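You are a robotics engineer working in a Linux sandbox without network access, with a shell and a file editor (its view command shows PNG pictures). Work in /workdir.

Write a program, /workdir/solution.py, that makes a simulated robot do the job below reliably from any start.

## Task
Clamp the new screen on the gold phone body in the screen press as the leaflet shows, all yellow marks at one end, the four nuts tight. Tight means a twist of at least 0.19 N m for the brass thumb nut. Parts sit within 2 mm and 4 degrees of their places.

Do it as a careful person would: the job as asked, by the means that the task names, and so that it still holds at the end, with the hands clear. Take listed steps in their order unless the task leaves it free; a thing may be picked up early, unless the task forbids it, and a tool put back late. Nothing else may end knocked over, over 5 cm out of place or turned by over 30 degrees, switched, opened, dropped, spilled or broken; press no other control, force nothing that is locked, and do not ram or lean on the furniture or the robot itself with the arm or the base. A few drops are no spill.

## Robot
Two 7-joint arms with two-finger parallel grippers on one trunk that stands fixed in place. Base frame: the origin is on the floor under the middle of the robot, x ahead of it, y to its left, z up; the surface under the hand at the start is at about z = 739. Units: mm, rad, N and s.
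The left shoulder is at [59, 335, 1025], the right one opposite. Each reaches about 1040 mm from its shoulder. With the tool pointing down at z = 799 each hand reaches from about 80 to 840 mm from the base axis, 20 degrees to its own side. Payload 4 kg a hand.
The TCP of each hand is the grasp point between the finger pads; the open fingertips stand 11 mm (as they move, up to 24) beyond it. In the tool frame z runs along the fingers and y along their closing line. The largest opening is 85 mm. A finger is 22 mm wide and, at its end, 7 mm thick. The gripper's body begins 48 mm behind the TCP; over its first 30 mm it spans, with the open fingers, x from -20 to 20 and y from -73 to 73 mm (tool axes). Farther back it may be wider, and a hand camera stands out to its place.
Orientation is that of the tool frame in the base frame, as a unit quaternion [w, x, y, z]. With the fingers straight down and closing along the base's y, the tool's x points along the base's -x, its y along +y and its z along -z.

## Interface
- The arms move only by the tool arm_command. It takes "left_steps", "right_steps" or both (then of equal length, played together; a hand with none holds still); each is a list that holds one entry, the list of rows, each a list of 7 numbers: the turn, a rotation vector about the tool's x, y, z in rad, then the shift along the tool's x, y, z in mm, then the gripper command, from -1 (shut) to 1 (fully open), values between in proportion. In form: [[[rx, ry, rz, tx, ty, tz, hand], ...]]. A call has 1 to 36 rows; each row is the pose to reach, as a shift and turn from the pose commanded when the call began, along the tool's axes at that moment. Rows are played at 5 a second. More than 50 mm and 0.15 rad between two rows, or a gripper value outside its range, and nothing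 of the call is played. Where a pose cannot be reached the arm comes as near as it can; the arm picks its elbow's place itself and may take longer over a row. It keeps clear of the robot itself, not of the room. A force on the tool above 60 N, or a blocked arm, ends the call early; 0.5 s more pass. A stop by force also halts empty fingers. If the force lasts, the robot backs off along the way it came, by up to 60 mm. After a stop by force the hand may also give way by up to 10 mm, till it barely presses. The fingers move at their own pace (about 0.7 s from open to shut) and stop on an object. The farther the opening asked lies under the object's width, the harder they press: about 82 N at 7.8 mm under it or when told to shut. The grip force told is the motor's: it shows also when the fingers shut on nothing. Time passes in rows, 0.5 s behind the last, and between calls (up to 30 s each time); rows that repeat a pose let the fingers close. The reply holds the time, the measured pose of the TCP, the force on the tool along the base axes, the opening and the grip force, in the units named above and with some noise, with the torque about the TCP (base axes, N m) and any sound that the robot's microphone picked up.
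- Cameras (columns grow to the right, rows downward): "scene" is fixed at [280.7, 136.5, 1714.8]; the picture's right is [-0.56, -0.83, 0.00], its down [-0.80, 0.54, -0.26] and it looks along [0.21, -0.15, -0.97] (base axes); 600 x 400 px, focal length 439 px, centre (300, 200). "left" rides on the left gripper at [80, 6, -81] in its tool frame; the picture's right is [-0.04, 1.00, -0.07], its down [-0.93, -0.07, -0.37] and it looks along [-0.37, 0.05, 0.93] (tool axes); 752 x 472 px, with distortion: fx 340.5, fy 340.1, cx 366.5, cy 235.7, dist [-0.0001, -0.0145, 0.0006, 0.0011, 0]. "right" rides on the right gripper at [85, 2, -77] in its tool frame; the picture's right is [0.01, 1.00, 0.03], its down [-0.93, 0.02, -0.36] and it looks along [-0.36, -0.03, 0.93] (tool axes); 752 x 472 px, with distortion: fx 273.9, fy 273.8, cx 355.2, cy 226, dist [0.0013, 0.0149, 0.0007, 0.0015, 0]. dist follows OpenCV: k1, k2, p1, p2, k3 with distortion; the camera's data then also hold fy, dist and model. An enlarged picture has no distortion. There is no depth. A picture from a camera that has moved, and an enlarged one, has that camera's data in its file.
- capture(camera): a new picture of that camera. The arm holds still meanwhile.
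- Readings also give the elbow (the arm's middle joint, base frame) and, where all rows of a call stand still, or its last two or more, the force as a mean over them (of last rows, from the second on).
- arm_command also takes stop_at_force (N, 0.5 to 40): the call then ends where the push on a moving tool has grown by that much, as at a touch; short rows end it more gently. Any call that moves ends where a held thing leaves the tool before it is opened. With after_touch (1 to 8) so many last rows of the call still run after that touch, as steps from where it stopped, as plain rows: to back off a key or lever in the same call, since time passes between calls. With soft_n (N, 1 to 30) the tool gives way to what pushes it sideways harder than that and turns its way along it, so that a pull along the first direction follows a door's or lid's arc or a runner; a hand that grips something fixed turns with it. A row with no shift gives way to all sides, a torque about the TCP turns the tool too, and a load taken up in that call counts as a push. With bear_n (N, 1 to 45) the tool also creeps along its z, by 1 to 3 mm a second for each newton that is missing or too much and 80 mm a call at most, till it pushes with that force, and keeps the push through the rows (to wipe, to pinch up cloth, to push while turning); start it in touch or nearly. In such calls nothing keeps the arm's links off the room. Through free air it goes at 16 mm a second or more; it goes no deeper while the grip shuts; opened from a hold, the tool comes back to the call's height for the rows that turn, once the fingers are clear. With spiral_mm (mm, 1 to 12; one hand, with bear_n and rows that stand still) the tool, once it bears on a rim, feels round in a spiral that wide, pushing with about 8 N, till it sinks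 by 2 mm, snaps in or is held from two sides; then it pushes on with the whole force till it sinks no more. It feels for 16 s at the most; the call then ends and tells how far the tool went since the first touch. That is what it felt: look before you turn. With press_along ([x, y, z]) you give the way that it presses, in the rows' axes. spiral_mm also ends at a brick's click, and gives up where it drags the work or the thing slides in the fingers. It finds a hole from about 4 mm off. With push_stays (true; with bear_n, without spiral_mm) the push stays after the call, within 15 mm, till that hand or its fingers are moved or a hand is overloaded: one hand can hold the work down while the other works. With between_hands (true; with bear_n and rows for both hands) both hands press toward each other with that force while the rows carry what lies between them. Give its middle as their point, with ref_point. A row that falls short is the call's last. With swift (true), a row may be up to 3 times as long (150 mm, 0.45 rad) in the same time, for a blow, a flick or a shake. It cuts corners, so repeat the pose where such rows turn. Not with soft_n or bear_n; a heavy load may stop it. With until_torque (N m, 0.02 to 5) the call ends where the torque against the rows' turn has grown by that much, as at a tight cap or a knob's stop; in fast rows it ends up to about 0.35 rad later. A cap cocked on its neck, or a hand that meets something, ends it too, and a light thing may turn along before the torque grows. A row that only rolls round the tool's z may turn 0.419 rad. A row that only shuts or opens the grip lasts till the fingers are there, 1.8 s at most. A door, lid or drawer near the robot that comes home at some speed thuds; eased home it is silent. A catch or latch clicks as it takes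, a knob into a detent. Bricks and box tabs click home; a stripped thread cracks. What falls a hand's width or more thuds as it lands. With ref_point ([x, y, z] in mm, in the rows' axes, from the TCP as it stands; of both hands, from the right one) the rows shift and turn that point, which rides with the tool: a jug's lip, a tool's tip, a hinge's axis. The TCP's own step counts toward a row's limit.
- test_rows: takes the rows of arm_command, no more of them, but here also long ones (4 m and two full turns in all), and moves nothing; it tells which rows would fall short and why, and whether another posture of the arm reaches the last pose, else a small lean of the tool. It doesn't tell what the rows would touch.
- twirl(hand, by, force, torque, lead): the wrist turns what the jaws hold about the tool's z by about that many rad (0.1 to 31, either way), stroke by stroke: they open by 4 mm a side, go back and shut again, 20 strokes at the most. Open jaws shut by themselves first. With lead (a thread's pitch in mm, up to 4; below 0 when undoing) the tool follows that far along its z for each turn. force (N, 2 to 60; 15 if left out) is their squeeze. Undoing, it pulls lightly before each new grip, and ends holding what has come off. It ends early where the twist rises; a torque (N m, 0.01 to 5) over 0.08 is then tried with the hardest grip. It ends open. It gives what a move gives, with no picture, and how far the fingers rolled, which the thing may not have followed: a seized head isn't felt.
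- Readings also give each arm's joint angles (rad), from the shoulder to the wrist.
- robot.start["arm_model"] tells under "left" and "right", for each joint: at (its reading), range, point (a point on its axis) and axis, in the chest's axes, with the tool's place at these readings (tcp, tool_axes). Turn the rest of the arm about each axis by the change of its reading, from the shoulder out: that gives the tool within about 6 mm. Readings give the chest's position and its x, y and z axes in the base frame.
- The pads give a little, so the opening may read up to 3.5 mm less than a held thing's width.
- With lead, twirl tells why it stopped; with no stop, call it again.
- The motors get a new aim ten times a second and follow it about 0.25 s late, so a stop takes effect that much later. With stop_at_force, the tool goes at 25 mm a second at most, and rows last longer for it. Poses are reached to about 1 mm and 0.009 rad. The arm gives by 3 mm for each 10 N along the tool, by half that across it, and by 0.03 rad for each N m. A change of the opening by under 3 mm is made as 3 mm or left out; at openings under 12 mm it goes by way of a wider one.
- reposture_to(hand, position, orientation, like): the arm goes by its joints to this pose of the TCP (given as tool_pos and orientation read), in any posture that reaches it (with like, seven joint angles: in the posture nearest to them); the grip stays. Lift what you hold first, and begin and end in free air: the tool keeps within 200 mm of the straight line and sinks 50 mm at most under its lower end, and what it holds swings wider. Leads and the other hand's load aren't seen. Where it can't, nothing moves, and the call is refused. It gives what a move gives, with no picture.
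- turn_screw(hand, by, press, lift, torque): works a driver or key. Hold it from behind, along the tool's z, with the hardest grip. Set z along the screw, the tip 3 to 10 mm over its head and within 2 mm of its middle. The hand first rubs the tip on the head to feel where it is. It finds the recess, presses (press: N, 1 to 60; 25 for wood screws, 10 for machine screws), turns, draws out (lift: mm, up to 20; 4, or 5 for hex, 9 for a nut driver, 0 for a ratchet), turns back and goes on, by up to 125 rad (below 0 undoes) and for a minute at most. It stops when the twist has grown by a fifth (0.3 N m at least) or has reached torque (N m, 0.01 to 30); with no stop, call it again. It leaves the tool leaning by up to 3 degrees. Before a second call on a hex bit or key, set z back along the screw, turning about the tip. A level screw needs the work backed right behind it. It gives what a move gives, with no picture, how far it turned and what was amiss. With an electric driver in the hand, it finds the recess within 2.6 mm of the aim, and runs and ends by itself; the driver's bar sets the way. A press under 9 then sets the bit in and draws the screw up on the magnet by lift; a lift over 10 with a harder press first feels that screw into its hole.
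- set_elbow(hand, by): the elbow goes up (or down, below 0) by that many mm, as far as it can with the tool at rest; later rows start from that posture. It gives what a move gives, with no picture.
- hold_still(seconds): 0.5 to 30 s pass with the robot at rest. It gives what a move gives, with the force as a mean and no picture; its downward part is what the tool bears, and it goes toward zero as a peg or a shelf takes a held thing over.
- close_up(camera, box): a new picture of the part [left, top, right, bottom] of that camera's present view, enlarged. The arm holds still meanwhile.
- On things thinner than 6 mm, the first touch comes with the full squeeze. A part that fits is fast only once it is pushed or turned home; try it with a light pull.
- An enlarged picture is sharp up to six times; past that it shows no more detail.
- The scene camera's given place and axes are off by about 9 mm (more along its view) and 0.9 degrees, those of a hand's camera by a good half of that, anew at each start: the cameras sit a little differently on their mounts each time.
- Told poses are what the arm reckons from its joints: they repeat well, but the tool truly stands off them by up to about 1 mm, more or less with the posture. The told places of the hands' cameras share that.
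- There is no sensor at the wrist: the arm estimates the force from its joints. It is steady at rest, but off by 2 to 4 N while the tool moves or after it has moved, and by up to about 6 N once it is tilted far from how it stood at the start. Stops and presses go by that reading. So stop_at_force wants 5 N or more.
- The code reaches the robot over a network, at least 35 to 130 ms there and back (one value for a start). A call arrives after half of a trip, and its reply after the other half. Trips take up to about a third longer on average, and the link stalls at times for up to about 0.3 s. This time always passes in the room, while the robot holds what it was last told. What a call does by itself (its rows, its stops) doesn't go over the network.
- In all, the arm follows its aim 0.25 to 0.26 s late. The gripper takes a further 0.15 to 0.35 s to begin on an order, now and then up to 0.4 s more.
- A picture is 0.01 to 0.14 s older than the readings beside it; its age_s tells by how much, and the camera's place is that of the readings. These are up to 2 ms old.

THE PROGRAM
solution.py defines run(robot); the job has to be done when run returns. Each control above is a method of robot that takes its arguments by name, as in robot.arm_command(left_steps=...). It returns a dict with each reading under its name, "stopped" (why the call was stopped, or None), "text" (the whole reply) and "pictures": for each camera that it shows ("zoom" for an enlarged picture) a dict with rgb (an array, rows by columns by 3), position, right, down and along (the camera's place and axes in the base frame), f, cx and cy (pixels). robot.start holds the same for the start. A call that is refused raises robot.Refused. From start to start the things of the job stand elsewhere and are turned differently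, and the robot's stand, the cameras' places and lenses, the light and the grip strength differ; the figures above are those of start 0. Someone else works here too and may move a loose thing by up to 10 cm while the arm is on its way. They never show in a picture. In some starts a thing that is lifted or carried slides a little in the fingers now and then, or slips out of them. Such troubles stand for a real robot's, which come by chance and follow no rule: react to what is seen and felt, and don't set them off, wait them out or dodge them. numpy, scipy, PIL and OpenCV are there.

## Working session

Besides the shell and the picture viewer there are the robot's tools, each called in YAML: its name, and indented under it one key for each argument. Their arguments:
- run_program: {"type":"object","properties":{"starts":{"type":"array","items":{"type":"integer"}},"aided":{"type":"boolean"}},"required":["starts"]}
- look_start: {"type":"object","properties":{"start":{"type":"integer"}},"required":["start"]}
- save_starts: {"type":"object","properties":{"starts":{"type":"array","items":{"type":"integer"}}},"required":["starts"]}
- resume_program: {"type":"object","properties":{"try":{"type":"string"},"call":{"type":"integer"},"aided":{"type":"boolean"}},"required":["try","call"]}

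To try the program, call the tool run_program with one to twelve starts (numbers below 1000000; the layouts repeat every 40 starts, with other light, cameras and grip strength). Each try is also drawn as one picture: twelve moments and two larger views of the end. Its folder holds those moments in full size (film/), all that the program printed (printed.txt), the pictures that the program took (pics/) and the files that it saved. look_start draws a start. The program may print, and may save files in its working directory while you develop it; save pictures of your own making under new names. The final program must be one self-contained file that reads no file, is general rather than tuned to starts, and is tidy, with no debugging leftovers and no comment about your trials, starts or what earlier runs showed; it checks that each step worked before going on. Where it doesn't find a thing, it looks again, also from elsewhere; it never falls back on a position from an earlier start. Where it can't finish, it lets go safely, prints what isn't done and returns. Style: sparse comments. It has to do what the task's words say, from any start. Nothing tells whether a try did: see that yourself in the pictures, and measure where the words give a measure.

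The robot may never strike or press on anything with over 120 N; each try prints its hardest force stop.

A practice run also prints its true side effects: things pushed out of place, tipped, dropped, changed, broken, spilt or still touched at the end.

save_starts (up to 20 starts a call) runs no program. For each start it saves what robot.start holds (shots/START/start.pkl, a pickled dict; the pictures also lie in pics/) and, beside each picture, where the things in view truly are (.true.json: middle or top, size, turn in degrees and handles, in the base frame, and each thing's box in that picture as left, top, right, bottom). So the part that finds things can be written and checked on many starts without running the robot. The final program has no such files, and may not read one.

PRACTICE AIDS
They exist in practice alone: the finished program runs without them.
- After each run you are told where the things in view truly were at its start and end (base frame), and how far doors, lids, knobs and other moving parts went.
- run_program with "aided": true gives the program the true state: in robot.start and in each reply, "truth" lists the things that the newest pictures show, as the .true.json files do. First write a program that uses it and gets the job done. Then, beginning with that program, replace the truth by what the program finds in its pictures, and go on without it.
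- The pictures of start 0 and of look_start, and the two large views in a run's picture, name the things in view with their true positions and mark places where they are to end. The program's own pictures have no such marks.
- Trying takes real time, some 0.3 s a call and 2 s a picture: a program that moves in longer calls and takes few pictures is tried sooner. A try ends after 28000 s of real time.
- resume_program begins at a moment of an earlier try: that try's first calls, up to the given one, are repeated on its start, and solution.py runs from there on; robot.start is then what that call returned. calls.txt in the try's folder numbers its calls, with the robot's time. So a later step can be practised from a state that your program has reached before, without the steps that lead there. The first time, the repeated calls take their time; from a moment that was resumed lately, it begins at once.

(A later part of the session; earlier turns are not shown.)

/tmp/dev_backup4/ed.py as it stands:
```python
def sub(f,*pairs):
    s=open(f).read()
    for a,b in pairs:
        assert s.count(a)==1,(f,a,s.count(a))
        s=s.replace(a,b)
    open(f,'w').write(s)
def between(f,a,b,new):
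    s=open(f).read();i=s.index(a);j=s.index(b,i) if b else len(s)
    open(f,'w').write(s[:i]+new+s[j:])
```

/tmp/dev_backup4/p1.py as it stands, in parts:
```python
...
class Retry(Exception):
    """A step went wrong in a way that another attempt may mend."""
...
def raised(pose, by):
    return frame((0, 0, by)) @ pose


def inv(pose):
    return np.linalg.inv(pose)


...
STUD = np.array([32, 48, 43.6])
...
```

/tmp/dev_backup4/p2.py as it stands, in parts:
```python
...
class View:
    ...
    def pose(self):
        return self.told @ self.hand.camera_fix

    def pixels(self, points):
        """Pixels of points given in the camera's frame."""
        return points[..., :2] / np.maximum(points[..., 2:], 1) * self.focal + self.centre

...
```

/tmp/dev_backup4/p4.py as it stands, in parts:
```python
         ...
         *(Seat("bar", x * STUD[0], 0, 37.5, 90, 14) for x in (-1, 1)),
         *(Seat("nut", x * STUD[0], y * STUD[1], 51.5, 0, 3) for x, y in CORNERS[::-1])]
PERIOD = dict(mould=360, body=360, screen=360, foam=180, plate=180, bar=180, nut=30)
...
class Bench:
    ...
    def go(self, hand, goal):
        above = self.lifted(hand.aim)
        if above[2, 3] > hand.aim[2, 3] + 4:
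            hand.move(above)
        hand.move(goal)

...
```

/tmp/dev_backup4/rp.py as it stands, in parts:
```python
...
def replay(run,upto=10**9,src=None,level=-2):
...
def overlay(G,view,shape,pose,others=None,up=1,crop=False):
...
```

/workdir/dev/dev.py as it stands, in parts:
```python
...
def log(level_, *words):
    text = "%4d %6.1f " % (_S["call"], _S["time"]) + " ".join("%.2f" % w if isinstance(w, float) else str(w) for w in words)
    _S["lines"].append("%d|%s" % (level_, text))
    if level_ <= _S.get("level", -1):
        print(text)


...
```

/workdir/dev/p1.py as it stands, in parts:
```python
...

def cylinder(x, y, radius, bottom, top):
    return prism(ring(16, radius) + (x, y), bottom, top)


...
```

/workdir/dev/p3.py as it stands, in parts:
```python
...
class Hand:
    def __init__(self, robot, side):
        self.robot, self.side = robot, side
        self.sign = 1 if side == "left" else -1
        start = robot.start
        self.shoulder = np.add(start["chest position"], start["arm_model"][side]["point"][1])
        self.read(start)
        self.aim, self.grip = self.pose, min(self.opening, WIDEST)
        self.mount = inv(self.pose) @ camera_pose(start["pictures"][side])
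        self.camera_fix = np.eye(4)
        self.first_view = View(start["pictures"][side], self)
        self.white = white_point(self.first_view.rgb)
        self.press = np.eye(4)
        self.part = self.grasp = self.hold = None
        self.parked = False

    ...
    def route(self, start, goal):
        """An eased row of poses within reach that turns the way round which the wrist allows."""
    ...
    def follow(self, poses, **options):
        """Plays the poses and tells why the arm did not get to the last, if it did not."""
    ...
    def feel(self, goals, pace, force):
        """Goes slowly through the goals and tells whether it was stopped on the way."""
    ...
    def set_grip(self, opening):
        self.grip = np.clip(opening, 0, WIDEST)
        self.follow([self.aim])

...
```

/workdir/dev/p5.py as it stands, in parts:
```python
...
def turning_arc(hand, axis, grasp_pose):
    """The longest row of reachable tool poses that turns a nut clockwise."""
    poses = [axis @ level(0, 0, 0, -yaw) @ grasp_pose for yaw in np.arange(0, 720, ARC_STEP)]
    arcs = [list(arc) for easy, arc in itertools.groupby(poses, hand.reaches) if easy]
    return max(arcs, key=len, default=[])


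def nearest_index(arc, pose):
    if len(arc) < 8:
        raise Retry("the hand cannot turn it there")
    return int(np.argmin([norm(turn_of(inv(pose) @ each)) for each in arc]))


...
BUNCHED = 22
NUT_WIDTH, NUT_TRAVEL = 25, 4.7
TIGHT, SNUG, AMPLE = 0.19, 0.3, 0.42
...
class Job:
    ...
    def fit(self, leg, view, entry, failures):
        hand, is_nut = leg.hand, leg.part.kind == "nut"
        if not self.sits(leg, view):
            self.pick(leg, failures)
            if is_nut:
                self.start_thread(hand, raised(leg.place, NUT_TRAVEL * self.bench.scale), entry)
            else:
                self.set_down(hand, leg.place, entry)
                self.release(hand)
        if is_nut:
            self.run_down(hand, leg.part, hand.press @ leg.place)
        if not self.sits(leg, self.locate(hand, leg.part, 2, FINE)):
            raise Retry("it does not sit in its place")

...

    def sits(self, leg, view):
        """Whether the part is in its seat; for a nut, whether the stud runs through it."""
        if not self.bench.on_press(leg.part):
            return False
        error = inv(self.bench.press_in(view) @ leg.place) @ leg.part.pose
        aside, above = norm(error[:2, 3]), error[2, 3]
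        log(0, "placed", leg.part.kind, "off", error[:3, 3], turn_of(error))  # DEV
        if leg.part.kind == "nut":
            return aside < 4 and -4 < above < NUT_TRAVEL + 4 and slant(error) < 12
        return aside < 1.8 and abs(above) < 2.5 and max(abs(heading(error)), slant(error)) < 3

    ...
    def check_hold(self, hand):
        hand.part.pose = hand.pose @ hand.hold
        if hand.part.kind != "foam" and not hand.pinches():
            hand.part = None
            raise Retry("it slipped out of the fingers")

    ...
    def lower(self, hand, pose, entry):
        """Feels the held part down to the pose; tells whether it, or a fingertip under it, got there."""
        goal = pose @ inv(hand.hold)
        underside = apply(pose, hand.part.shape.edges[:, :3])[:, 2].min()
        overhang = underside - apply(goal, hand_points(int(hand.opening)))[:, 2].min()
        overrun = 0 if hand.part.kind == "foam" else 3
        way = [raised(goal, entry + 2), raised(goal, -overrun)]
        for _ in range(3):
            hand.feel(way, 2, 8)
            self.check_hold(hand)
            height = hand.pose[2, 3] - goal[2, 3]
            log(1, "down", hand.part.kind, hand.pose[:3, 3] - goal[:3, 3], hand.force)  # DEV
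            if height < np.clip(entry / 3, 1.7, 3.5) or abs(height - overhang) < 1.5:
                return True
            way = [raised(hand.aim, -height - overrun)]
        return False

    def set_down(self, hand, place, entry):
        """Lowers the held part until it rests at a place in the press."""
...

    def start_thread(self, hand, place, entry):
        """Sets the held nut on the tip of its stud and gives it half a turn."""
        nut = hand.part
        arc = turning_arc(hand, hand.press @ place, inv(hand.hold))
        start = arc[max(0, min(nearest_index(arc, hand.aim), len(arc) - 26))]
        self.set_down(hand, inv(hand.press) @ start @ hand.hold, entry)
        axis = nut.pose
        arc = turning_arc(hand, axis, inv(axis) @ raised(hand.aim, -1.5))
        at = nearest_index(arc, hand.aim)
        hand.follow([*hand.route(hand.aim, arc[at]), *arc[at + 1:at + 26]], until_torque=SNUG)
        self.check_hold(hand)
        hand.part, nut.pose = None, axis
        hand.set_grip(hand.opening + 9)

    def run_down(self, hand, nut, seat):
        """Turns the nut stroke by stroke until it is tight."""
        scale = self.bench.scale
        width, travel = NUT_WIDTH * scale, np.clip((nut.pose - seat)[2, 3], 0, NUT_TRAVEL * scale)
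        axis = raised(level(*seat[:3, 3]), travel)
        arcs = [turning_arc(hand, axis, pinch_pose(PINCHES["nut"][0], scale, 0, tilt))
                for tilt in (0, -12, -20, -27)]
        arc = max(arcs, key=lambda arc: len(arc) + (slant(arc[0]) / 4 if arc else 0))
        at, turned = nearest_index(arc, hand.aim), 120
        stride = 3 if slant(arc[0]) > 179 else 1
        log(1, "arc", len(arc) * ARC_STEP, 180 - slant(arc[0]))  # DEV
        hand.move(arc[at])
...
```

```bash
cd /workdir && cat dev/rp.py && grep -h "calib " runs/019_start9/log.txt runs/019_start13/log.txt | cut -c1-90
```

```text
import pickle,glob,os,numpy as np
from PIL import Image
def load(run):
    d=sorted(glob.glob(f'/workdir/runs/{run}*'))[0]
    R=pickle.load(open(d+'/replies.pkl','rb'))
    files=sorted([f for f in glob.glob(d+'/pics/*.png') if not os.path.basename(f).startswith('000_')],key=lambda f:int(os.path.basename(f).split('_')[0]))
    shots=[i for i,r in enumerate(R) if i and r[2]['pictures']]
    return d,R,dict(zip(shots,files[-len(shots):]))
def picture(run,call):
    d,R,F=load(run);p=dict(list(R[call][2]['pictures'].values())[0]);p['rgb']=np.array(Image.open(F[call]).convert('RGB'));return p
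if __name__=='__main__':
    import sys
    sys.path.insert(0,'/workdir/dev')
    from show import mont
    d,R,F=load(sys.argv[1]);cs=[int(a) for a in sys.argv[3:]]
    mont([np.array(Image.open(F[c]).convert('RGB')) for c in cs],int(sys.argv[2]),'/tmp/m.png',sc=min(1,2/int(sys.argv[2])))

class Done(BaseException): pass
class Replay:
    class Refused(Exception): pass
    def __init__(s,run,upto=10**9):
        s.d,s.R,s.F=load(run);s.i=0;s.upto=min(upto,len(s.R)-1)
        s.start=s.R[0][2]
        for c,p in s.start['pictures'].items(): p['rgb']=np.array(Image.open(f'{s.d}/pics/000_{c}.png').convert('RGB'))
    def __getattr__(s,name):
        def call(**k):
            s.i+=1
            if s.i>s.upto: raise Done
            n,_,d=s.R[s.i]
            if n!=name: print('replay diverges at',s.i,n,name);raise Done
            for p in d['pictures'].values(): p['rgb']=np.array(Image.open(s.F[s.i]).convert('RGB'))
            return d
        return call
def replay(run,upto=10**9,src=None,level=-2):
    r=Replay(run,upto);G={'__name__':'sol'}
    exec(open(src or r.d+'/solution.py').read(),G);G['_S']['level']=level
    fits=[];f0=G['fit_pose']
    def fp(views,shape,guess,slack,*a,**k):
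        o=f0(views,shape,guess,slack,*a,**k);fits.append(dict(call=r.i,views=views,shape=shape,guess=guess,slack=slack,rest=a,out=o,truth=G['_S']['truth']));return o
    G['fit_pose']=fp
    job=G['Job'](G['_Recorder'](r))
    try: job.work()
    except Done: pass
    except G['GiveUp'] as e: print('giveup',e)
    G['fit_pose']=f0
    return G,job,fits
def overlay(G,view,shape,pose,others=None,up=1,crop=False):
    import cv2
    im=cv2.resize(np.clip(view.rgb*1.2,0,255).astype(np.uint8),None,fx=up,fy=up)
    M=G['inv'](view.pose)@pose;e=shape.seen_from(G['inv'](M)[:3,3])
    hid=G['blocked'](np.r_[view.fingers,G['NOTHING'] if others is None else others],G['apply'](pose,e[:,:3]),view.pose[:3,3],-0.4)
    px=(view.pixels(G['apply'](M,e[~hid,:3]))+.5)*up-.5
    for p in px: cv2.circle(im,tuple(int(v) for v in np.round(p*8)),10,(255,0,255),-1,cv2.LINE_AA,3)
    if crop and len(px):
        a=np.maximum(px.min(0)-30,0).astype(int);b=(px.max(0)+30).astype(int);im=im[a[1]:b[1],a[0]:b[0]]
    return im
1|   3    6.1 calib right (300, 40, -15) 0.50 [-1.15  2.    7.62]
1|   6    9.0 calib right (175, 45, 12) 0.97 [-0.6   0.08 -0.93]
1|   8   12.5 calib right (175, 110, -12) 0.99 [-1.35  0.38 -0.23]
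1|  10   17.5 calib right (185, 240, -5) 0.98 [-0.02  0.07 -0.01]
1|  12   21.0 calib right (250, 300, -30) 0.92 [-0.17 -0.12  0.31]
1|  14   23.5 calib right (200, 270, -20) 0.98 [-0.05 -0.37  0.06]
1|  21   35.5 calib left (300, 40, -15) 0.93 [  2.02   6.76 -14.84]
1|  23   37.7 calib left (175, 45, 12) 0.96 [ 2.3   0.81 -4.24]
1|  25   41.2 calib left (175, 110, -12) 0.96 [-2.15 -6.13  0.8 ]
1|  28   47.5 calib left (185, 240, -5) 0.98 [ 0.94 -0.62 -0.01]
1|  30   51.0 calib left (250, 300, -30) 0.96 [-0.06 -0.27  0.06]
1|  32   53.6 calib left (200, 270, -20) 0.99 [-0.01 -0.07 -0.39]
1|   3    5.8 calib right (300, 40, -15) 0.18 [2.87 0.05 0.44]
1|   6    8.7 calib right (175, 45, 12) 0.97 [ 0.37 -1.53  4.95]
1|   8   12.4 calib right (175, 110, -12) 1.00 [-3.54 -1.85 -1.7 ]
1|  10   17.5 calib right (185, 240, -5) 0.98 [-0.16 -0.38  0.01]
1|  12   20.9 calib right (250, 300, -30) 0.94 [-0.62  0.04 -0.09]
1|  14   23.6 calib right (200, 270, -20) 0.98 [-0.05 -0.17 -0.1 ]
1|  21   35.8 calib left (300, 40, -15) 0.96 [-0.94  2.68  1.4 ]
1|  23   37.7 calib left (175, 45, 12) 0.96 [-0.6  -0.7  -0.45]
1|  25   41.2 calib left (175, 110, -12) 0.94 [ 0.43 -4.32  1.86]
1|  27   46.1 calib left (185, 240, -5) 0.97 [ 0.32 -0.43 -0.1 ]
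1|  29   49.8 calib left (250, 300, -30) 0.92 [ 0.12 -0.15  0.16]
1|  31   52.4 calib left (200, 270, -20) 0.99 [0.04 0.17 0.08]
```

```bash
cd /workdir && cat > dev/t5.py <<'E'
import sys;sys.path.insert(0,'/workdir/dev')
from rp import *
import cv2
ims=[]
for run in sys.argv[1:]:
    G,job,fits=replay(run+'/',33)
    b=job.bench;s=b.scale
    fs=[f for f in fits if f['call']>4 and f['out'].support>0.9 and len(f['shape'].rods)>6]
    res=[]
    for name,z,r in (('tip',43.6,1.95),('shoulder',29.5,5.05)):
        sh=G['Shape'](s,13,[G['circle'](32*i,48*j,z,r,12) for i,j in G['CORNERS']],[G['cylinder'](32*i,48*j,1.9 if name=='tip' else 3,0,42) for i,j in G['CORNERS']],patches=[('red',G['grid']([0],[0]))])
        o=[]
        for f in fs:
            p=G['fit_pose'](f['views'],b.press_shape,b.press,(3,3,3,1,1,1)).pose
            q=G['fit_pose'](f['views'],sh,p,(.05,.05,3,.01,.01,.01),(2.5,1.5,1,.8))
            o.append((G['inv'](p)@q.pose)[2,3])
        res.append('%s %.2f +- %.2f'%(name,np.median(o),np.std(o)))
    print(run,'s %.3f'%s,*res)
    f=fs[3];p=G['fit_pose'](f['views'],b.press_shape,b.press,(3,3,3,1,1,1)).pose
    v=f['views'][0];c=v.pixels(G['apply'](G['inv'](v.pose)@p,np.array([(32*i*s,48*j*s,36*s) for i,j in G['CORNERS']])))
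    im=overlay(G,v,b.press_shape,p,up=4);im=np.pad(im,((200,200),(200,200),(0,0)))
    ims.append(np.hstack([im[int(y*4)+60:int(y*4)+340,int(x*4)+60:int(x*4)+340] for x,y in c]))
Image.fromarray(np.vstack(ims)).save('/tmp/m.png')
E
sed -i "s#d=sorted(glob.glob(f'/workdir/runs/{run}\*'))\[0\]#d='/workdir/runs/'+run.rstrip('/') if run.endswith('/') else sorted(glob.glob(f'/workdir/runs/{run}*'))[0]#" dev/rp.py; python dev/t5.py 019_start9 019_start13 019_start7 019_start1
```

```text
019_start9 s 1.078 tip 0.20 +- 0.11 shoulder 0.11 +- 0.07
019_start13 s 1.033 tip 0.18 +- 0.09 shoulder 0.07 +- 0.22
019_start7 s 0.934 tip 0.15 +- 0.14 shoulder 0.03 +- 0.59
019_start1 s 1.074 tip 0.05 +- 0.15 shoulder 0.06 +- 0.19
```

View /tmp/m.png

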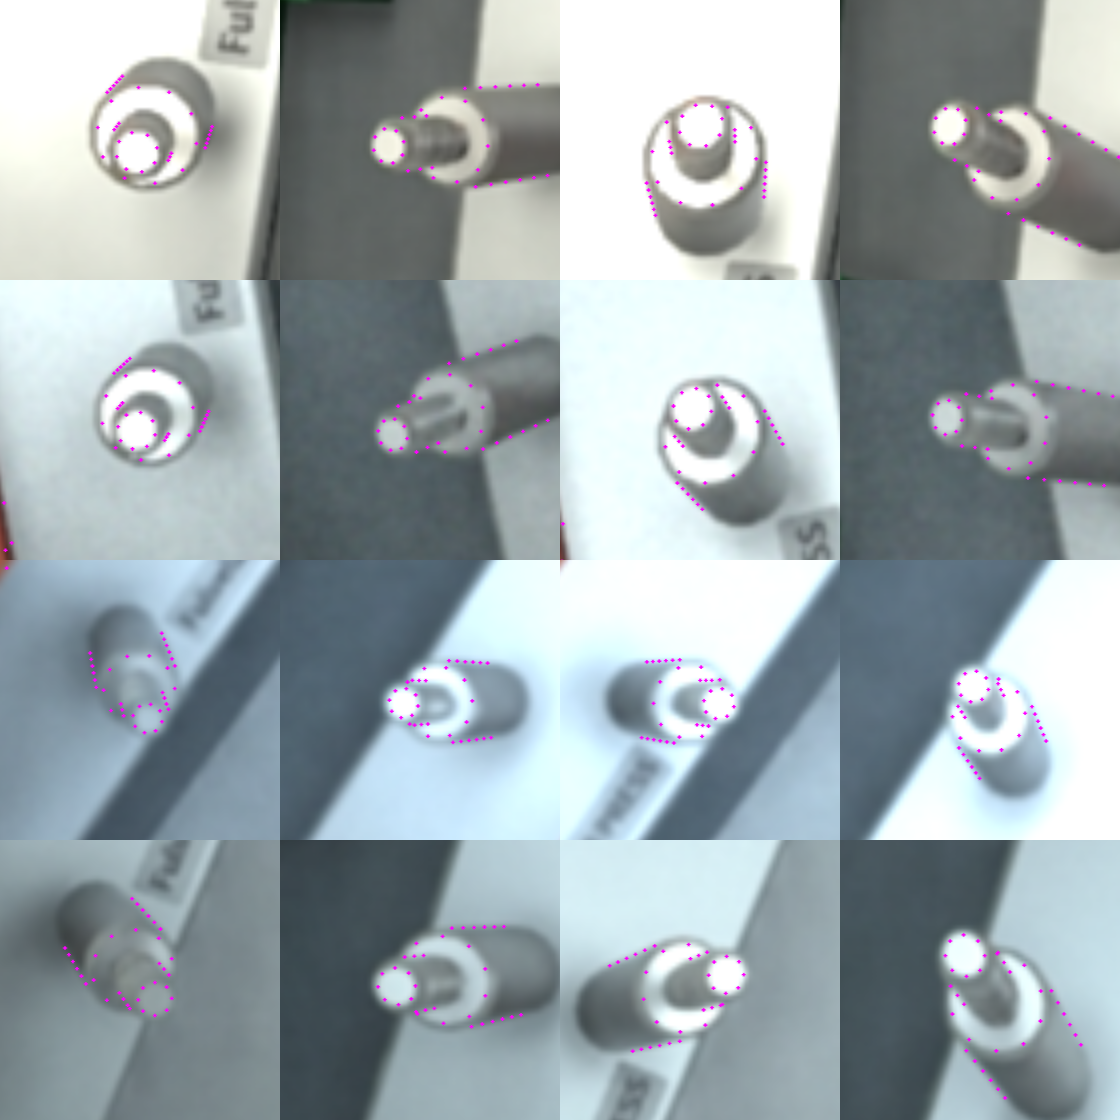

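```bash
cd /workdir && python - <<'E'
import sys; sys.path.insert(0,'dev')
from ed import *
sub('dev/p4.py',("y * STUD[1], 51.5, 0, 3)","y * STUD[1], 51.5, 0, 1)"))
sub('dev/p5.py',
("NUT_WIDTH, NUT_TRAVEL = 25, 4.7","NUT_WIDTH, NUT_TRAVEL = 25, 7.5"),
("        if not self.sits(leg, view):\n","        if not self.sits(leg, view, NUT_TRAVEL):\n"),
("raised(leg.place, NUT_TRAVEL * self.bench.scale)","raised(leg.place, NUT_TRAVEL)"),
('''    def sits(self, leg, view):
        """Whether the part is in its seat; for a nut, whether the stud runs through it."""''',
'''    def sits(self, leg, view, thread_left=0):
        """Whether the part is in its seat; a nut may still have that much thread to go."""'''),
("-4 < above < NUT_TRAVEL + 4 and","-4 < above < thread_left + 2.5 and"),
('''overrun = 0 if hand.part.kind == "foam" else 3''','''overrun = dict(foam=0, nut=6).get(hand.part.kind, 3)'''),
("0, NUT_TRAVEL * scale)","0, NUT_TRAVEL)"))
between('dev/p5.py','    def start_thread','    def run_down','''    def start_thread(self, hand, place, entry):
        """Sets the held nut on its stud, gives it half a turn and tries it with a light pull."""
        arc = turning_arc(hand, hand.press @ place, inv(hand.hold))
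        start = arc[max(0, min(nearest_index(arc, hand.aim), len(arc) - 26))]
        self.set_down(hand, inv(hand.press) @ start @ hand.hold, entry)
        axis = hand.part.pose
        arc = turning_arc(hand, axis, inv(axis) @ raised(hand.aim, (hand.pose - hand.aim)[2, 3] - 2))
        at = nearest_index(arc, hand.aim)
        hand.follow([*hand.route(hand.aim, arc[at]), *arc[at + 1:at + 26]], until_torque=SNUG)
        hand.follow([hand.pose])
        self.check_hold(hand)
        z0 = hand.pose[2, 3]  # DEV
        if not hand.feel([raised(hand.aim, 8)], 1.5, 8):
            raise Retry("the thread did not take it")
        log(0, "pulled", hand.pose[2, 3] - z0, hand.force, "height", (hand.part.pose - axis)[2, 3] + NUT_TRAVEL)  # DEV
        hand.part = None
        hand.set_grip(hand.opening + 9)

''')
E
python build.py
```

```text
1673 lines
```

run_program:
  starts: [9,14,7,2]

```text
start 9: the program ran to its end; ended at 1258 s after 606 calls; force stops 0; side effects: none; picture: runs/020_start9/film.png
truly, at the start (base frame, mm): green mould end middle [714.0, 97.0, 756.0], turned 2.0 degrees; blue clamp bar middle [594.0, 319.0, 755.0], turned -87.0 degrees; green mould end middle [717.0, -8.0, 756.0], turned 2.0 degrees; blue clamp bar middle [633.0, -232.0, 755.0], turned -88.0 degrees; gold phone body middle [582.0, 218.0, 754.0], turned 92.0 degrees; new white screen middle [670.0, 220.0, 752.0], turned 89.0 degrees; orange foam pad middle [592.0, -135.0, 749.0], turned -88.0 degrees; black pressure plate middle [679.0, -133.0, 755.0], turned 92.0 degrees; brass thumb nut middle [598.0, 362.0, 750.0], turned -177.0 degrees; brass thumb nut middle [664.0, 367.0, 750.0], turned 93.0 degrees; brass thumb nut middle [618.0, -281.0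, 750.0], turned 108.0 degrees; brass thumb nut middle [682.0, -289.0, 750.0], turned -68.0 degrees; screen press middle [611.0, 42.0, 773.0], turned -88.0 degrees; grey job board middle [640.0, 43.0, 744.0], turned -88.0 degrees; blue contact plate middle [602.0, -446.0, 752.0], turned -103.0 degrees; green radio board middle [675.0, -463.0, 752.0], turned -103.0 degrees
truly, at the end (base frame, mm): green mould end middle [610.0, 107.0, 770.0], turned 91.0 degrees; blue clamp bar middle [613.0, 7.0, 793.0], turned -89.0 degrees; green mould end middle [613.0, -24.0, 770.0], turned -88.0 degrees; blue clamp bar middle [612.0, 76.0, 793.0], turned -89.0 degrees; gold phone body middle [611.0, 41.0, 767.0], turned -89.0 degrees; new white screen middle [611.0, 41.0, 773.0], turned -89.0 degrees; orange foam pad middle [611.0, 41.0, 777.0], turned -88.0 degrees; black pressure plate middle [612.0, 41.0, 784.0], turned 91.0 degrees; brass thumb nut middle [561.0, 6.0, 805.0], turned 178.0 degrees; brass thumb nut middle [664.0, 8.0, 805.0], turned 97.0 degrees; brass thumb nut middle [559.0, 75.0, 805.0], turned -169.0 degrees; brass thumb nut middle [663.0, 77.0, 805.0], turned 64.0 degrees; blue contact plate middle [602.0, -446.0, 752.0], turned -103.0 degrees; test fixture middle [592.0, -574.0, 761.0], turned -103.0 degrees; green radio board middle [675.0, -463.0, 752.0], turned -103.0 degrees; beige job board middle [615.0, -579.0, 744.0], turned -103.0 degrees
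Trying the plate again: it slipped out of the fingers
 606 1257.7 end: real 2241 cpu 53 retries 1

start 14: the program ran to its end; ended at 1047 s after 455 calls; force stops 0; side effects: none; picture: runs/020_start14/film.png
truly, at the start (base frame, mm): green mould end middle [761.0, 13.0, 758.0], turned 13.0 degrees; blue clamp bar middle [687.0, 235.0, 755.0], turned 85.0 degrees; green mould end middle [761.0, -97.0, 758.0], turned -5.0 degrees; blue clamp bar middle [680.0, -320.0, 758.0], turned 73.0 degrees; gold phone body middle [730.0, -246.0, 757.0], turned -89.0 degrees; new white screen middle [728.0, 145.0, 756.0], turned -87.0 degrees; orange foam pad middle [641.0, -219.0, 755.0], turned -90.0 degrees; black pressure plate middle [649.0, 143.0, 758.0], turned 91.0 degrees; brass thumb nut middle [628.0, 303.0, 753.0], turned -178.0 degrees; brass thumb nut middle [704.0, 315.0, 753.0], turned 160.0 degrees; brass thumb nut middle [649.0, -361.0, 753.0], turned -175.0 degrees; brass thumb nut middle [703.0, -392.0, 753.0], turned 127.0 degrees; blue contact plate middle [670.0, -493.0, 756.0], turned -110.0 degrees; green radio board middle [740.0, -519.0, 756.0], turned -110.0 degrees; test fixture middle [644.0, -618.0, 765.0], turned -110.0 degrees; beige job board middle [665.0, -626.0, 748.0], turned -110.0 degrees
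truly, at the end (base frame, mm): green mould end middle [665.0, -94.0, 771.0], turned -91.0 degrees; blue clamp bar middle [665.0, -65.0, 792.0], turned 89.0 degrees; green mould end middle [666.0, 25.0, 771.0], turned 90.0 degrees; blue clamp bar middle [666.0, -3.0, 792.0], turned 90.0 degrees; gold phone body middle [665.0, -34.0, 769.0], turned -90.0 degrees; new white screen middle [665.0, -35.0, 774.0], turned -90.0 degrees; orange foam pad middle [664.0, -35.0, 778.0], turned -90.0 degrees; black pressure plate middle [665.0, -35.0, 784.0], turned 89.0 degrees; brass thumb nut middle [619.0, -3.0, 802.0], turned 111.0 degrees; brass thumb nut middle [712.0, -4.0, 802.0], turned -170.0 degrees; brass thumb nut middle [711.0, -66.0, 802.0], turned -67.0 degrees; brass thumb nut middle [618.0, -65.0, 802.0], turned -130.0 degrees; blue contact plate middle [670.0, -493.0, 756.0], turned -110.0 degrees
Trying the body again: it is not where it was
Trying the plate again: it does not sit in its place
Trying the nut again: the fingers did not get hold
Trying the nut again: the thread did not take it
 455 1046.9 end: real 1699 cpu 63 retries 4

start 7: the program ran to its end; ended at 1022 s after 458 calls; force stops 0; side effects: none; picture: runs/020_start7/film.png
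truly, at the start (base frame, mm): green mould end middle [715.0, -11.0, 757.0], turned 174.0 degrees; blue clamp bar middle [646.0, 204.0, 754.0], turned 81.0 degrees; green mould end middle [711.0, -96.0, 757.0], turned -176.0 degrees; blue clamp bar middle [606.0, -339.0, 757.0], turned -93.0 degrees; gold phone body middle [592.0, 127.0, 757.0], turned 78.0 degrees; new white screen middle [680.0, 114.0, 755.0], turned -91.0 degrees; orange foam pad middle [571.0, -238.0, 753.0], turned -93.0 degrees; black pressure plate middle [655.0, -253.0, 757.0], turned -113.0 degrees; brass thumb nut middle [592.0, 274.0, 752.0], turned 77.0 degrees; brass thumb nut middle [669.0, 255.0, 752.0], turned -119.0 degrees; brass thumb nut middle [558.0, -392.0, 752.0], turned -53.0 degrees; brass thumb nut middle [627.0, -379.0, 752.0], turned -116.0 degrees; screen press middle [606.0, -59.0, 772.0], turned -93.0 degrees; grey job board middle [636.0, -61.0, 747.0], turned -93.0 degrees; blue contact plate middle [556.0, -509.0, 755.0], turned -105.0 degrees; green radio board middle [628.0, -528.0, 755.0], turned -105.0 degrees
truly, at the end (base frame, mm): green mould end middle [603.0, -115.0, 769.0], turned -93.0 degrees; blue clamp bar middle [605.0, -88.0, 789.0], turned 87.0 degrees; green mould end middle [610.0, -2.0, 769.0], turned 87.0 degrees; blue clamp bar middle [608.0, -29.0, 789.0], turned -93.0 degrees; gold phone body middle [607.0, -59.0, 767.0], turned -93.0 degrees; new white screen middle [607.0, -59.0, 772.0], turned -93.0 degrees; orange foam pad middle [607.0, -58.0, 776.0], turned -93.0 degrees; black pressure plate middle [606.0, -58.0, 782.0], turned -93.0 degrees; brass thumb nut middle [563.0, -27.0, 800.0], turned -150.0 degrees; brass thumb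 nut middle [652.0, -31.0, 800.0], turned -8.0 degrees; brass thumb nut middle [560.0, -86.0, 800.0], turned 134.0 degrees; brass thumb nut middle [649.0, -91.0, 800.0], turned 99.0 degrees; blue contact plate middle [556.0, -509.0, 755.0], turned -105.0 degrees; test fixture middle [542.0, -635.0, 764.0], turned -105.0 degrees; green radio board middle [628.0, -528.0, 755.0], turned -105.0 degrees; beige job board middle [565.0, -640.0, 748.0], turned -105.0 degrees
Trying the screen again: it slipped out of the fingers
Trying the screen again: it slipped out of the fingers
Trying the bar again: it is not where it was
 458 1022.5 end: real 1954 cpu 54 retries 3

start 2: the program ran to its end; ended at 1012 s after 477 calls; force stops 0; side effects: none; picture: runs/020_start2/film.png
truly, at the start (base frame, mm): green mould end middle [770.0, -58.0, 765.0], turned 173.0 degrees; blue clamp bar middle [706.0, 173.0, 764.0], turned 81.0 degrees; green mould end middle [758.0, -163.0, 765.0], turned 173.0 degrees; blue clamp bar middle [655.0, -375.0, 764.0], turned 90.0 degrees; gold phone body middle [657.0, 89.0, 764.0], turned 82.0 degrees; new white screen middle [743.0, 74.0, 761.0], turned 80.0 degrees; orange foam pad middle [614.0, -271.0, 759.0], turned -97.0 degrees; black pressure plate middle [702.0, -282.0, 764.0], turned 83.0 degrees; brass thumb nut middle [688.0, 230.0, 760.0], turned -20.0 degrees; brass thumb nut middle [744.0, 211.0, 760.0], turned -29.0 degrees; brass thumb nut middle [605.0, -415.0, 760.0], turned 159.0 degrees; brass thumb nut middle [679.0, -440.0, 760.0], turned -175.0 degrees; screen press middle [659.0, -98.0, 782.0], turned -97.0 degrees; grey job board middle [688.0, -102.0, 753.0], turned -97.0 degrees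; blue contact plate middle [577.0, -562.0, 762.0], turned -104.0 degrees; green radio board middle [651.0, -581.0, 762.0], turned -104.0 degrees
truly, at the end (base frame, mm): green mould end middle [651.0, -162.0, 779.0], turned -97.0 degrees; blue clamp bar middle [655.0, -132.0, 801.0], turned 83.0 degrees; green mould end middle [667.0, -34.0, 779.0], turned 83.0 degrees; blue clamp bar middle [663.0, -65.0, 801.0], turned 83.0 degrees; gold phone body middle [659.0, -99.0, 776.0], turned -97.0 degrees; new white screen middle [659.0, -98.0, 782.0], turned -97.0 degrees; orange foam pad middle [659.0, -99.0, 786.0], turned -96.0 degrees; black pressure plate middle [660.0, -99.0, 793.0], turned 83.0 degrees; brass thumb nut middle [612.0, -59.0, 813.0], turned -12.0 degrees; brass thumb nut middle [713.0, -71.0, 813.0], turned -36.0 degrees; brass thumb nut middle [705.0, -138.0, 813.0], turned -107.0 degrees; brass thumb nut middle [604.0, -126.0, 813.0], turned -85.0 degrees; blue contact plate middle [577.0, -562.0, 762.0], turned -104.0 degrees; test fixture middle [563.0, -692.0, 771.0], turned -104.0 degrees; green radio board middle [651.0, -581.0, 762.0], turned -104.0 degrees; beige job board middle [586.0, -698.0, 754.0], turned -104.0 degrees
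Trying the foam again: the right hand was stopped: stopped in row 1 (right hand): the held thing left the tool; the commanded pose is now the measured one
Trying the nut again: it slipped out of the fingers
 477 1011.5 end: real 2156 cpu 31 retries 2
```

```bash
cd /workdir; cat > dev/sm.sh <<'E'
#!/bin/bash
# sm.sh RUN regex width : per start
for d in /workdir/runs/$1_*; do echo "== ${d##*/}"; grep -hE "${2:-twist|tight\?|RETRY|pulled}" $d/log.txt | sed -E 's/^[0-9-]+\| *//; s/ +/ /g; s/\[ /[/g; s/ \]/]/g' | cut -c1-${3:-140} | awk '/twist/{l=$0;next} /tight\? True/{print l, "turned", $5; next} /tight\? False/{next} {print}'; done
E
chmod +x dev/sm.sh; dev/sm.sh 020
```

```text
== 020_start14
67 120.4 RETRY body it is not where it was
139 241.4 RETRY plate it does not sit in its place
194 365.7 pulled 0.00 [0. -1. -2.2] height 4.76
226 471.9 twist [0. 0.67 0.39] [23.6 23.6 23.6] 0.53 base -0.04 turned 2047.50
235 487.7 RETRY nut the fingers did not get hold
257 529.7 pulled 0.00 [0.6 0.1 0.4] height 5.15
289 628.1 twist [0. 0.68 0.58] [23.2 23.2 23.2] 0.63 base -0.08 turned 2062.50
307 658.6 pulled 0.00 [-1.7 0. -2.1] height 4.79
374 845.7 twist [0. 0.23 0.42 0.36 0.62] [24.8 24.8 24.8 24.8 24.8] 0.49 base -0.15 turned 2107.50
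392 874.6 RETRY nut the thread did not take it
419 930.9 pulled 0.00 [2. -0.3 1.1] height 4.08
451 1041.1 twist [0. 0.22 0.67] [23.2 23.2 23.2] 0.44 base -0.16 turned 2040.00
== 020_start2
127 248.2 RETRY foam the right hand was stopped: stopped in row 1 (right hand): the held thing left the tool; the commanded pose is now the 
222 409.0 pulled 0.00 [2.1 -1.9 -1.3] height 4.18
267 516.0 twist [0. 0.4 0.35 0.59] [25.5 25.5 25.5 26.] 0.47 base 0.05 turned 1687.50
277 534.2 RETRY nut it slipped out of the fingers
298 576.7 pulled 0.10 [0.3 1.3 -2.1] height 5.51
327 661.7 twist [0. 0.58 0.62] [25.5 25.5 26.] 0.60 base 0.04 turned 1710.00
345 694.4 pulled 0.10 [0.1 -1.6 -0.7] height 3.87
405 854.8 twist [0. 0.38 0.38] [26. 26.5 27.2] 0.38 base 0.03 turned 1777.50
423 885.5 pulled 0.10 [0.2 -1.1 0.3] height 4.26
473 1005.3 twist [0. 0.37 0.56] [25.2 25.5 26.] 0.47 base -0.10 turned 1657.50
== 020_start7
101 169.3 RETRY screen it slipped out of the fingers
116 215.8 RETRY screen it slipped out of the fingers
189 347.1 RETRY bar it is not where it was
226 414.9 pulled 0.10 [-0.1 1.5 -0.4] height 5.93
275 545.8 twist [0. 0.46 0.45] [22.4 22.4 22.4] 0.46 base -0.00 turned 2250.00
292 573.4 pulled 0.00 [-0.4 2. -1.7] height 6.30
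341 706.2 twist [0. 0.41 0.4 0.42 0.76] [22.4 22.4 22.4 22.7 22.7] 0.59 base -0.03 turned 2452.50
360 739.2 pulled 0.00 [0.9 -0.7 2.] height 5.29
399 869.1 twist [0. 0.29 0.26 0.53 0.46] [22.4 22.4 22.4 22.4 22.4] 0.49 base 0.12 turned 2325.00
417 899.0 pulled 0.00 [2.2 0.3 0.4] height 5.47
454 1016.6 twist [0. 0.24 0.39 0.49] [22.4 22.4 22.4 22.4] 0.44 base 0.14 turned 2332.50
== 020_start9
164 280.8 RETRY plate it slipped out of the fingers
231 423.9 pulled 0.00 [-1.5 1.6 0.2] height 6.77
268 547.1 twist [0. 0.22 0.51 0.5] [26.8 26. 26. 26.] 0.50 base 0.04 turned 2452.50
286 578.5 pulled 0.00 [-2.2 0.8 -2.2] height 6.51
327 699.4 twist [0. 0.76 0.83] [26. 26. 26.] 0.79 base 0.01 turned 2460.00
345 733.9 pulled 0.00 [-1.8 0.5 -0.5] height 7.61
518 1065.5 twist [0. 0.28 0.38 0.8] [26. 26. 26. 26.] 0.59 base 0.01 turned 2160.00
536 1097.6 pulled 0.00 [-0.2 -0.2 1.3] height 6.50
602 1251.4 twist [0. 0.19 0.63 0.7] [26. 26. 26. 26.] 0.67 base 0.02 turned 2317.50
```

```bash
cd /workdir && grep -E '^[01]\|' runs/020_start14/log.txt | sed -E 's/^[0-9-]+\| *//; s/ +/ /g; s/\[ /[/g; s/ \]/]/g' | grep -vE 'calib |agree|stroke|twist|tight|sight|gripped' | cut -c1-170 | head -90
```

```text
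0 0.0 spot 0.32 0.79 [676.14 -35.9 749.46] -89.73
0 0.0 spot 0.36 0.77 [675.56 -35.46 750.09] -89.67
0 0.0 spot 0.33 0.55 [645.41 -24.45 783.33] -90.34
15 31.6 calibrated right [4.79 0.51 12.84 -0.08 0.02 0.14] [664.72 -34.18 759.16] [0.22 0.15 -89.95] scale 0.9694 res 0.16
19 36.4 found foam (184.2 -23.4 0.2 y-0.0 s0.0) 0.97 
19 36.4 found bar (286.0 15.0 3.3 y73.0 s0.0) 0.82 
19 36.4 found body (212.0 64.8 2.2 y3.0 s0.6) 0.79 
19 36.4 found nut (326.7 -16.3 0.9 y-2.1 s0.1) 0.78 
19 36.4 found nut (358.6 38.1 1.3 y-0.0 s0.1) 0.74 
19 36.4 found mould (64.0 105.3 6.8 y174.5 s0.3) 0.70 
32 60.6 calibrated left [-6.32 2.06 -0.4 0.36 0.29 0.07] [664.97 -33.9 758.89] [0.16 0.13 -89.68] scale 0.9711 res 0.14
36 65.1 found screen (-178.9 64.4 -2.4 y2.3 s0.1) 0.99 
36 65.1 found nut (-337.6 -35.1 0.9 y-0.0 s0.1) 0.87 
36 65.1 found nut (-349.3 40.8 0.8 y-2.6 s0.0) 0.76 
36 65.1 found plate (-177.3 -14.2 0.1 y1.1 s0.2) 0.76 
36 65.1 found mould (-47.9 105.4 6.1 y-166.9 s0.1) 0.76 
36 65.1 found bar (-269.4 24.3 0.4 y85.6 s0.2) 0.67 
36 65.1 plan mould ways_to_seat 7.2 right w 74/84 [0. 9.62 4.77] tilt 7 lean -0 roll 206 | tilt 7 lean 0 roll 115 | (-67.5 0.0 19.3 y-90.0 s0.0)
39 74.8 locate mould (64.4 104.4 6.6 y174.2 s0.1) 1.00 c1.00 [0.37 0.38 -0.51] [-0.08 -0.05 0.01] 
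48 91.5 down mould [0.21 -0.2 -0.03] [1.7 -0.2 4.]
51 94.2 locate mould (-67.5 0.5 18.8 y-89.9 s0.0) 0.96 c1.00 [-0.48 0.02 -0.62] [0.1 -0.06 0.06] 
51 94.2 placed mould off [-0.36 -0.25 -0.28] [-0.01 -0.05 0.1]
51 94.2 plan mould ways_to_seat 7.4 right w 74/84 [0. 11.45 5.75] tilt 14 lean -0 roll 196 | tilt 14 lean -0 roll 301 | (67.5 0.0 19.3 y90.0 s0.0)
53 98.0 locate mould (-49.4 104.6 6.1 y-167.1 s0.2) 0.99 c1.00 [0.59 1.02 0.08] [-0.26 0.09 -0.45] 
62 114.5 down mould [0.31 0.25 0.12] [-2.6 -1.2 5.8]
65 117.9 locate mould (67.3 0.2 18.9 y89.9 s0.0) 0.90 c1.00 [0.22 0.16 -0.24] [0.06 0.06 -0.14] 
65 117.9 placed mould off [0.2 0.37 -0.39] [0.09 0.05 -0.13]
65 117.9 plan body ways_to_seat 2.4 right w 56/67 [0. -0. 13.07] tilt 0 lean -0 roll 275 | tilt -0 lean -0 roll 296 | (0.0 -0.0 12.4 y0.0 s0.0)
67 120.4 locate body (209.7 64.7 -1.9 y1.7 s2.1) 0.55 c1.00 [-2.29 0.31 -4.2] [0.17 -1.53 -1.32] 
67 120.4 RETRY body it is not where it was
73 128.7 inspect body (211.9 64.5 2.4 y3.0 s0.6) 3 0.92 (210.9 64.5 2.8 y1.3 s6.6) 
73 128.7 plan body ways_to_seat 2.5 right w 56/67 [0. -0. 13.07] tilt 6 lean 0 roll 282 | tilt -0 lean -0 roll 296 | (0.0 -0.0 12.4 y0.0 s0.0)
75 131.9 locate body (210.9 64.5 2.9 y1.2 s6.7) 0.94 c1.00 [0.07 -0.03 0.1] [-0.01 -0.09 -0.03] 
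84 147.6 down body [0.51 0.88 0.59] [-0.1 -0.8 3.7]
87 150.7 locate body (-0.6 0.7 13.2 y-0.1 s0.1) 0.98 c1.00 [-0.55 0.66 0.43] [-0.06 0.14 -0.14] 
87 150.7 placed body off [-0.62 0.82 0.78] [-0.06 0.16 -0.15]
87 150.7 plan screen ways_to_seat 5.2 left w 56/67 [-0. 0. 15.99] tilt 0 lean -0 roll 289 | tilt 0 lean 0 roll 302 | (0.0 0.0 15.1 y0.0 s0.0)
90 157.8 locate screen (-179.1 63.4 -2.5 y2.6 s0.2) 0.94 c1.00 [0.37 -0.43 -0.03] [-0.03 -0.07 -0.02] 
99 172.9 down screen [0.88 -0.38 0.5] [-1. 0.8 4.7]
102 176.3 locate screen (0.2 0.7 15.5 y-0.1 s0.5) 0.95 c1.00 [0.2 0.69 0.26] [-0.15 -0.49 -0.12] 
102 176.3 placed screen off [0.27 0.81 0.15] [-0.17 -0.48 -0.13]
102 176.3 plan foam ways_to_seat 3.7 right w 55/66 [0. -0. 15.26] tilt -0 lean -0 roll 281 | tilt -0 lean -0 roll 296 | (0.0 0.0 20.0 y-0.0 s0.0)
105 182.9 locate foam (184.1 -24.4 -0.2 y-0.3 s0.1) 1.00 c1.00 [-0.21 -0.07 -0.5] [-0.01 0.04 -0.] 
111 193.7 bunched 21.2 [-0.1 -0.4 7.4] 
118 205.7 down foam [-0.06 -0.27 -0.02] [1.3 -1. 1.4]
124 217.6 locate foam (0.0 -0.5 20.5 y0.0 s0.2) 1.00 c1.00 [0.03 -0.52 0.06] [-0.05 0.19 0.03] 
124 217.6 placed foam off [0.15 -0.25 0.39] [-0.07 0.25 0.]
124 217.6 plan plate ways_to_seat 4.3 left w 55/66 [-0. 0. 13.32] tilt 0 lean -0 roll 290 | tilt 0 lean 0 roll 302 | (0.0 0.0 27.9 y-0.0 s0.0)
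127 224.1 locate plate (-176.3 -15.0 0.7 y1.2 s0.5) 0.81 c1.00 [1.23 -0.42 0.65] [0.1 -0.68 -0.09] 
136 238.3 down plate [0.09 -0.6 0.29] [-0.9 0.6 4.5]
139 241.4 locate plate (0.9 0.2 29.4 y-0.4 s3.3) 0.92 c1.00 [0.87 0.17 1.24] [0.21 -3.25 -0.39] 
139 241.4 placed plate off [0.85 0.17 1.37] [0.19 -3.22 -0.38]
139 241.4 RETRY plate it does not sit in its place
146 254.0 inspect plate (0.8 0.2 29.4 y-0.4 s3.3) 3 0.89 (0.2 0.1 28.6 y-0.4 s0.4) 
146 254.0 plan plate ways_to_seat 0.6 right w 55/66 [0. -0. 13.32] tilt 0 lean -0 roll 297 | tilt -0 lean -0 roll 296 | (-0.0 0.0 27.9 y-0.0 s0.0)
148 282.2 locate plate (0.4 0.3 28.5 y-0.4 s0.5) 0.92 c0.98 [0.17 0.22 -0.05] [-0.04 -0.12 -0.03] 
148 282.2 placed plate off [0.22 0.23 0.47] [0.29 -0.31 -0.17]
149 282.2 locate plate (0.2 0.3 28.6 y-0.2 s0.4) 0.90 c0.99 [0.03 0.04 0.05] [-0.16 -0.04 0.01] 
149 282.2 placed plate off [0.18 0.25 0.51] [0.13 -0.33 -0.16]
149 282.2 plan bar ways_to_seat 4.3 right w 19/30 [0. -0. 18.8] tilt 0 lean -0 roll 198 | tilt 0 lean -0 roll 209 | (-31.1 0.0 36.4 y90.0 s0.0)
151 287.5 locate bar (285.6 14.8 2.8 y73.1 s0.6) 0.94 c1.00 [0.05 0.34 -0.52] [0.11 0.61 0.11] 
160 302.0 down bar [0.72 0.36 0.75] [-0.3 -0.5 4.7]
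163 305.4 locate bar (-31.3 0.8 36.7 y90.0 s0.4) 0.93 c1.00 [0.82 0.16 0.4] [-0.02 -0.32 0.01] 
163 305.4 placed bar off [0.76 0.38 0.22] [0.02 -0.3 -0.03]
163 305.4 plan bar ways_to_seat 6.4 left w 19/30 [-2.98 0. 19.96] tilt 7 lean -0 roll 186 | tilt 7 lean -0 roll 217 | (31.1 0.0 36.4 y90.0 s0.0)
166 313.9 locate bar (-270.3 23.5 1.3 y86.0 s1.0) 0.75 c1.00 [0.2 0.38 0.89] [0.17 0.78 0.12] 
175 329.3 down bar [0.08 -0.01 -0.5] [-2.3 1. 4.8]
178 332.4 locate bar (30.8 0.3 36.2 y89.8 s1.4) 0.93 c1.00 [0.29 0.2 -0.78] [1.46 -0.25 -0.24] 
178 332.4 placed bar off [0.22 -0.06 -0.55] [1.49 -0.27 -0.34]
178 332.4 plan nut ways_to_seat 4.8 right w 24/35 [0. 0. 13.03] tilt -0 lean -0 roll 209 | tilt 0 lean -0 roll 202 | (31.1 46.6 50.0 y30.0 s0.0)
181 340.1 locate nut (326.8 -17.4 2.5 y-2.3 s0.1) 0.95 c1.00 [-0.32 0.4 1.61] [-0.1 0.06 0.] 
190 356.3 down nut [-0.27 0.12 -2.25] [-1.2 -1.5 6.2]
194 365.7 pulled 0.00 [0. -1. -2.2] height 4.76
195 366.9 arc 322.50 0.00
229 474.6 locate nut (31.9 46.0 49.7 y90.0 s1.4) 0.84 c1.00 [-0.64 -0.79 -0.55] [-1.17 0.23 0.05] 
229 474.6 placed nut off [0.3 0.04 -0.69] [-1.33 -0.45 60.37]
229 474.6 plan nut ways_to_seat 3.8 right w 24/35 [0. 0. 13.03] tilt -0 lean -0 roll 205 | tilt 0 lean -0 roll 206 | (31.1 -46.6 50.0 y30.0 s0.0)
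232 481.8 locate nut (357.7 41.4 2.6 y0.4 s0.1) 0.96 c1.00 [-0.38 0.61 1.33] [-0.11 -0.02 0.01] 
235 487.7 RETRY nut the fingers did not get hold
242 499.6 inspect nut (357.7 41.4 2.6 y0.4 s0.1) 3 0.82 (280.1 90.5 1.9 y164.0 s0.5) 
242 499.6 plan nut ways_to_seat 3.5 right w 24/35 [-0. -0. 13.03] tilt -0 lean -1 roll 197 | tilt 0 lean -0 roll 206 | (31.1 -46.6 50.0 y180.0 s0.0)
244 506.3 locate nut (280.1 90.2 2.2 y164.0 s0.5) 0.95 c1.00 [-0.07 0.31 0.32] [0.06 0.05 -0.01] 
253 520.3 down nut [-0.16 -0.55 -1.95] [-1.8 -1.8 6.7]
257 529.7 pulled 0.00 [0.6 0.1 0.4] height 5.15
258 530.8 arc 315.00 0.00
292 630.8 locate nut (30.6 -47.1 49.3 y90.5 s0.3) 0.97 c0.99 [-0.44 0.52 -1.03] [0.17 0.29 0.04] 
292 630.8 placed nut off [0.34 0.28 -1.04] [0.31 0.27 -89.48]
292 630.8 plan nut ways_to_seat 5.8 left w 24/35 [1.47 -2.55 14.19] tilt 7 lean -0 roll 214 | tilt 7 lean -0 roll 209 | (-31.1 46.6 50.0 y-30.0 s0.0)
295 637.6 locate nut (-350.9 37.0 0.5 y-1.8 s0.1) 0.99 c1.00 [-0.38 0.63 -0.3] [-0.08 -0.1 0.01] 
304 651.5 down nut [-0.49 -0.9 -2.51] [-4.2 0.3 4.9]
```

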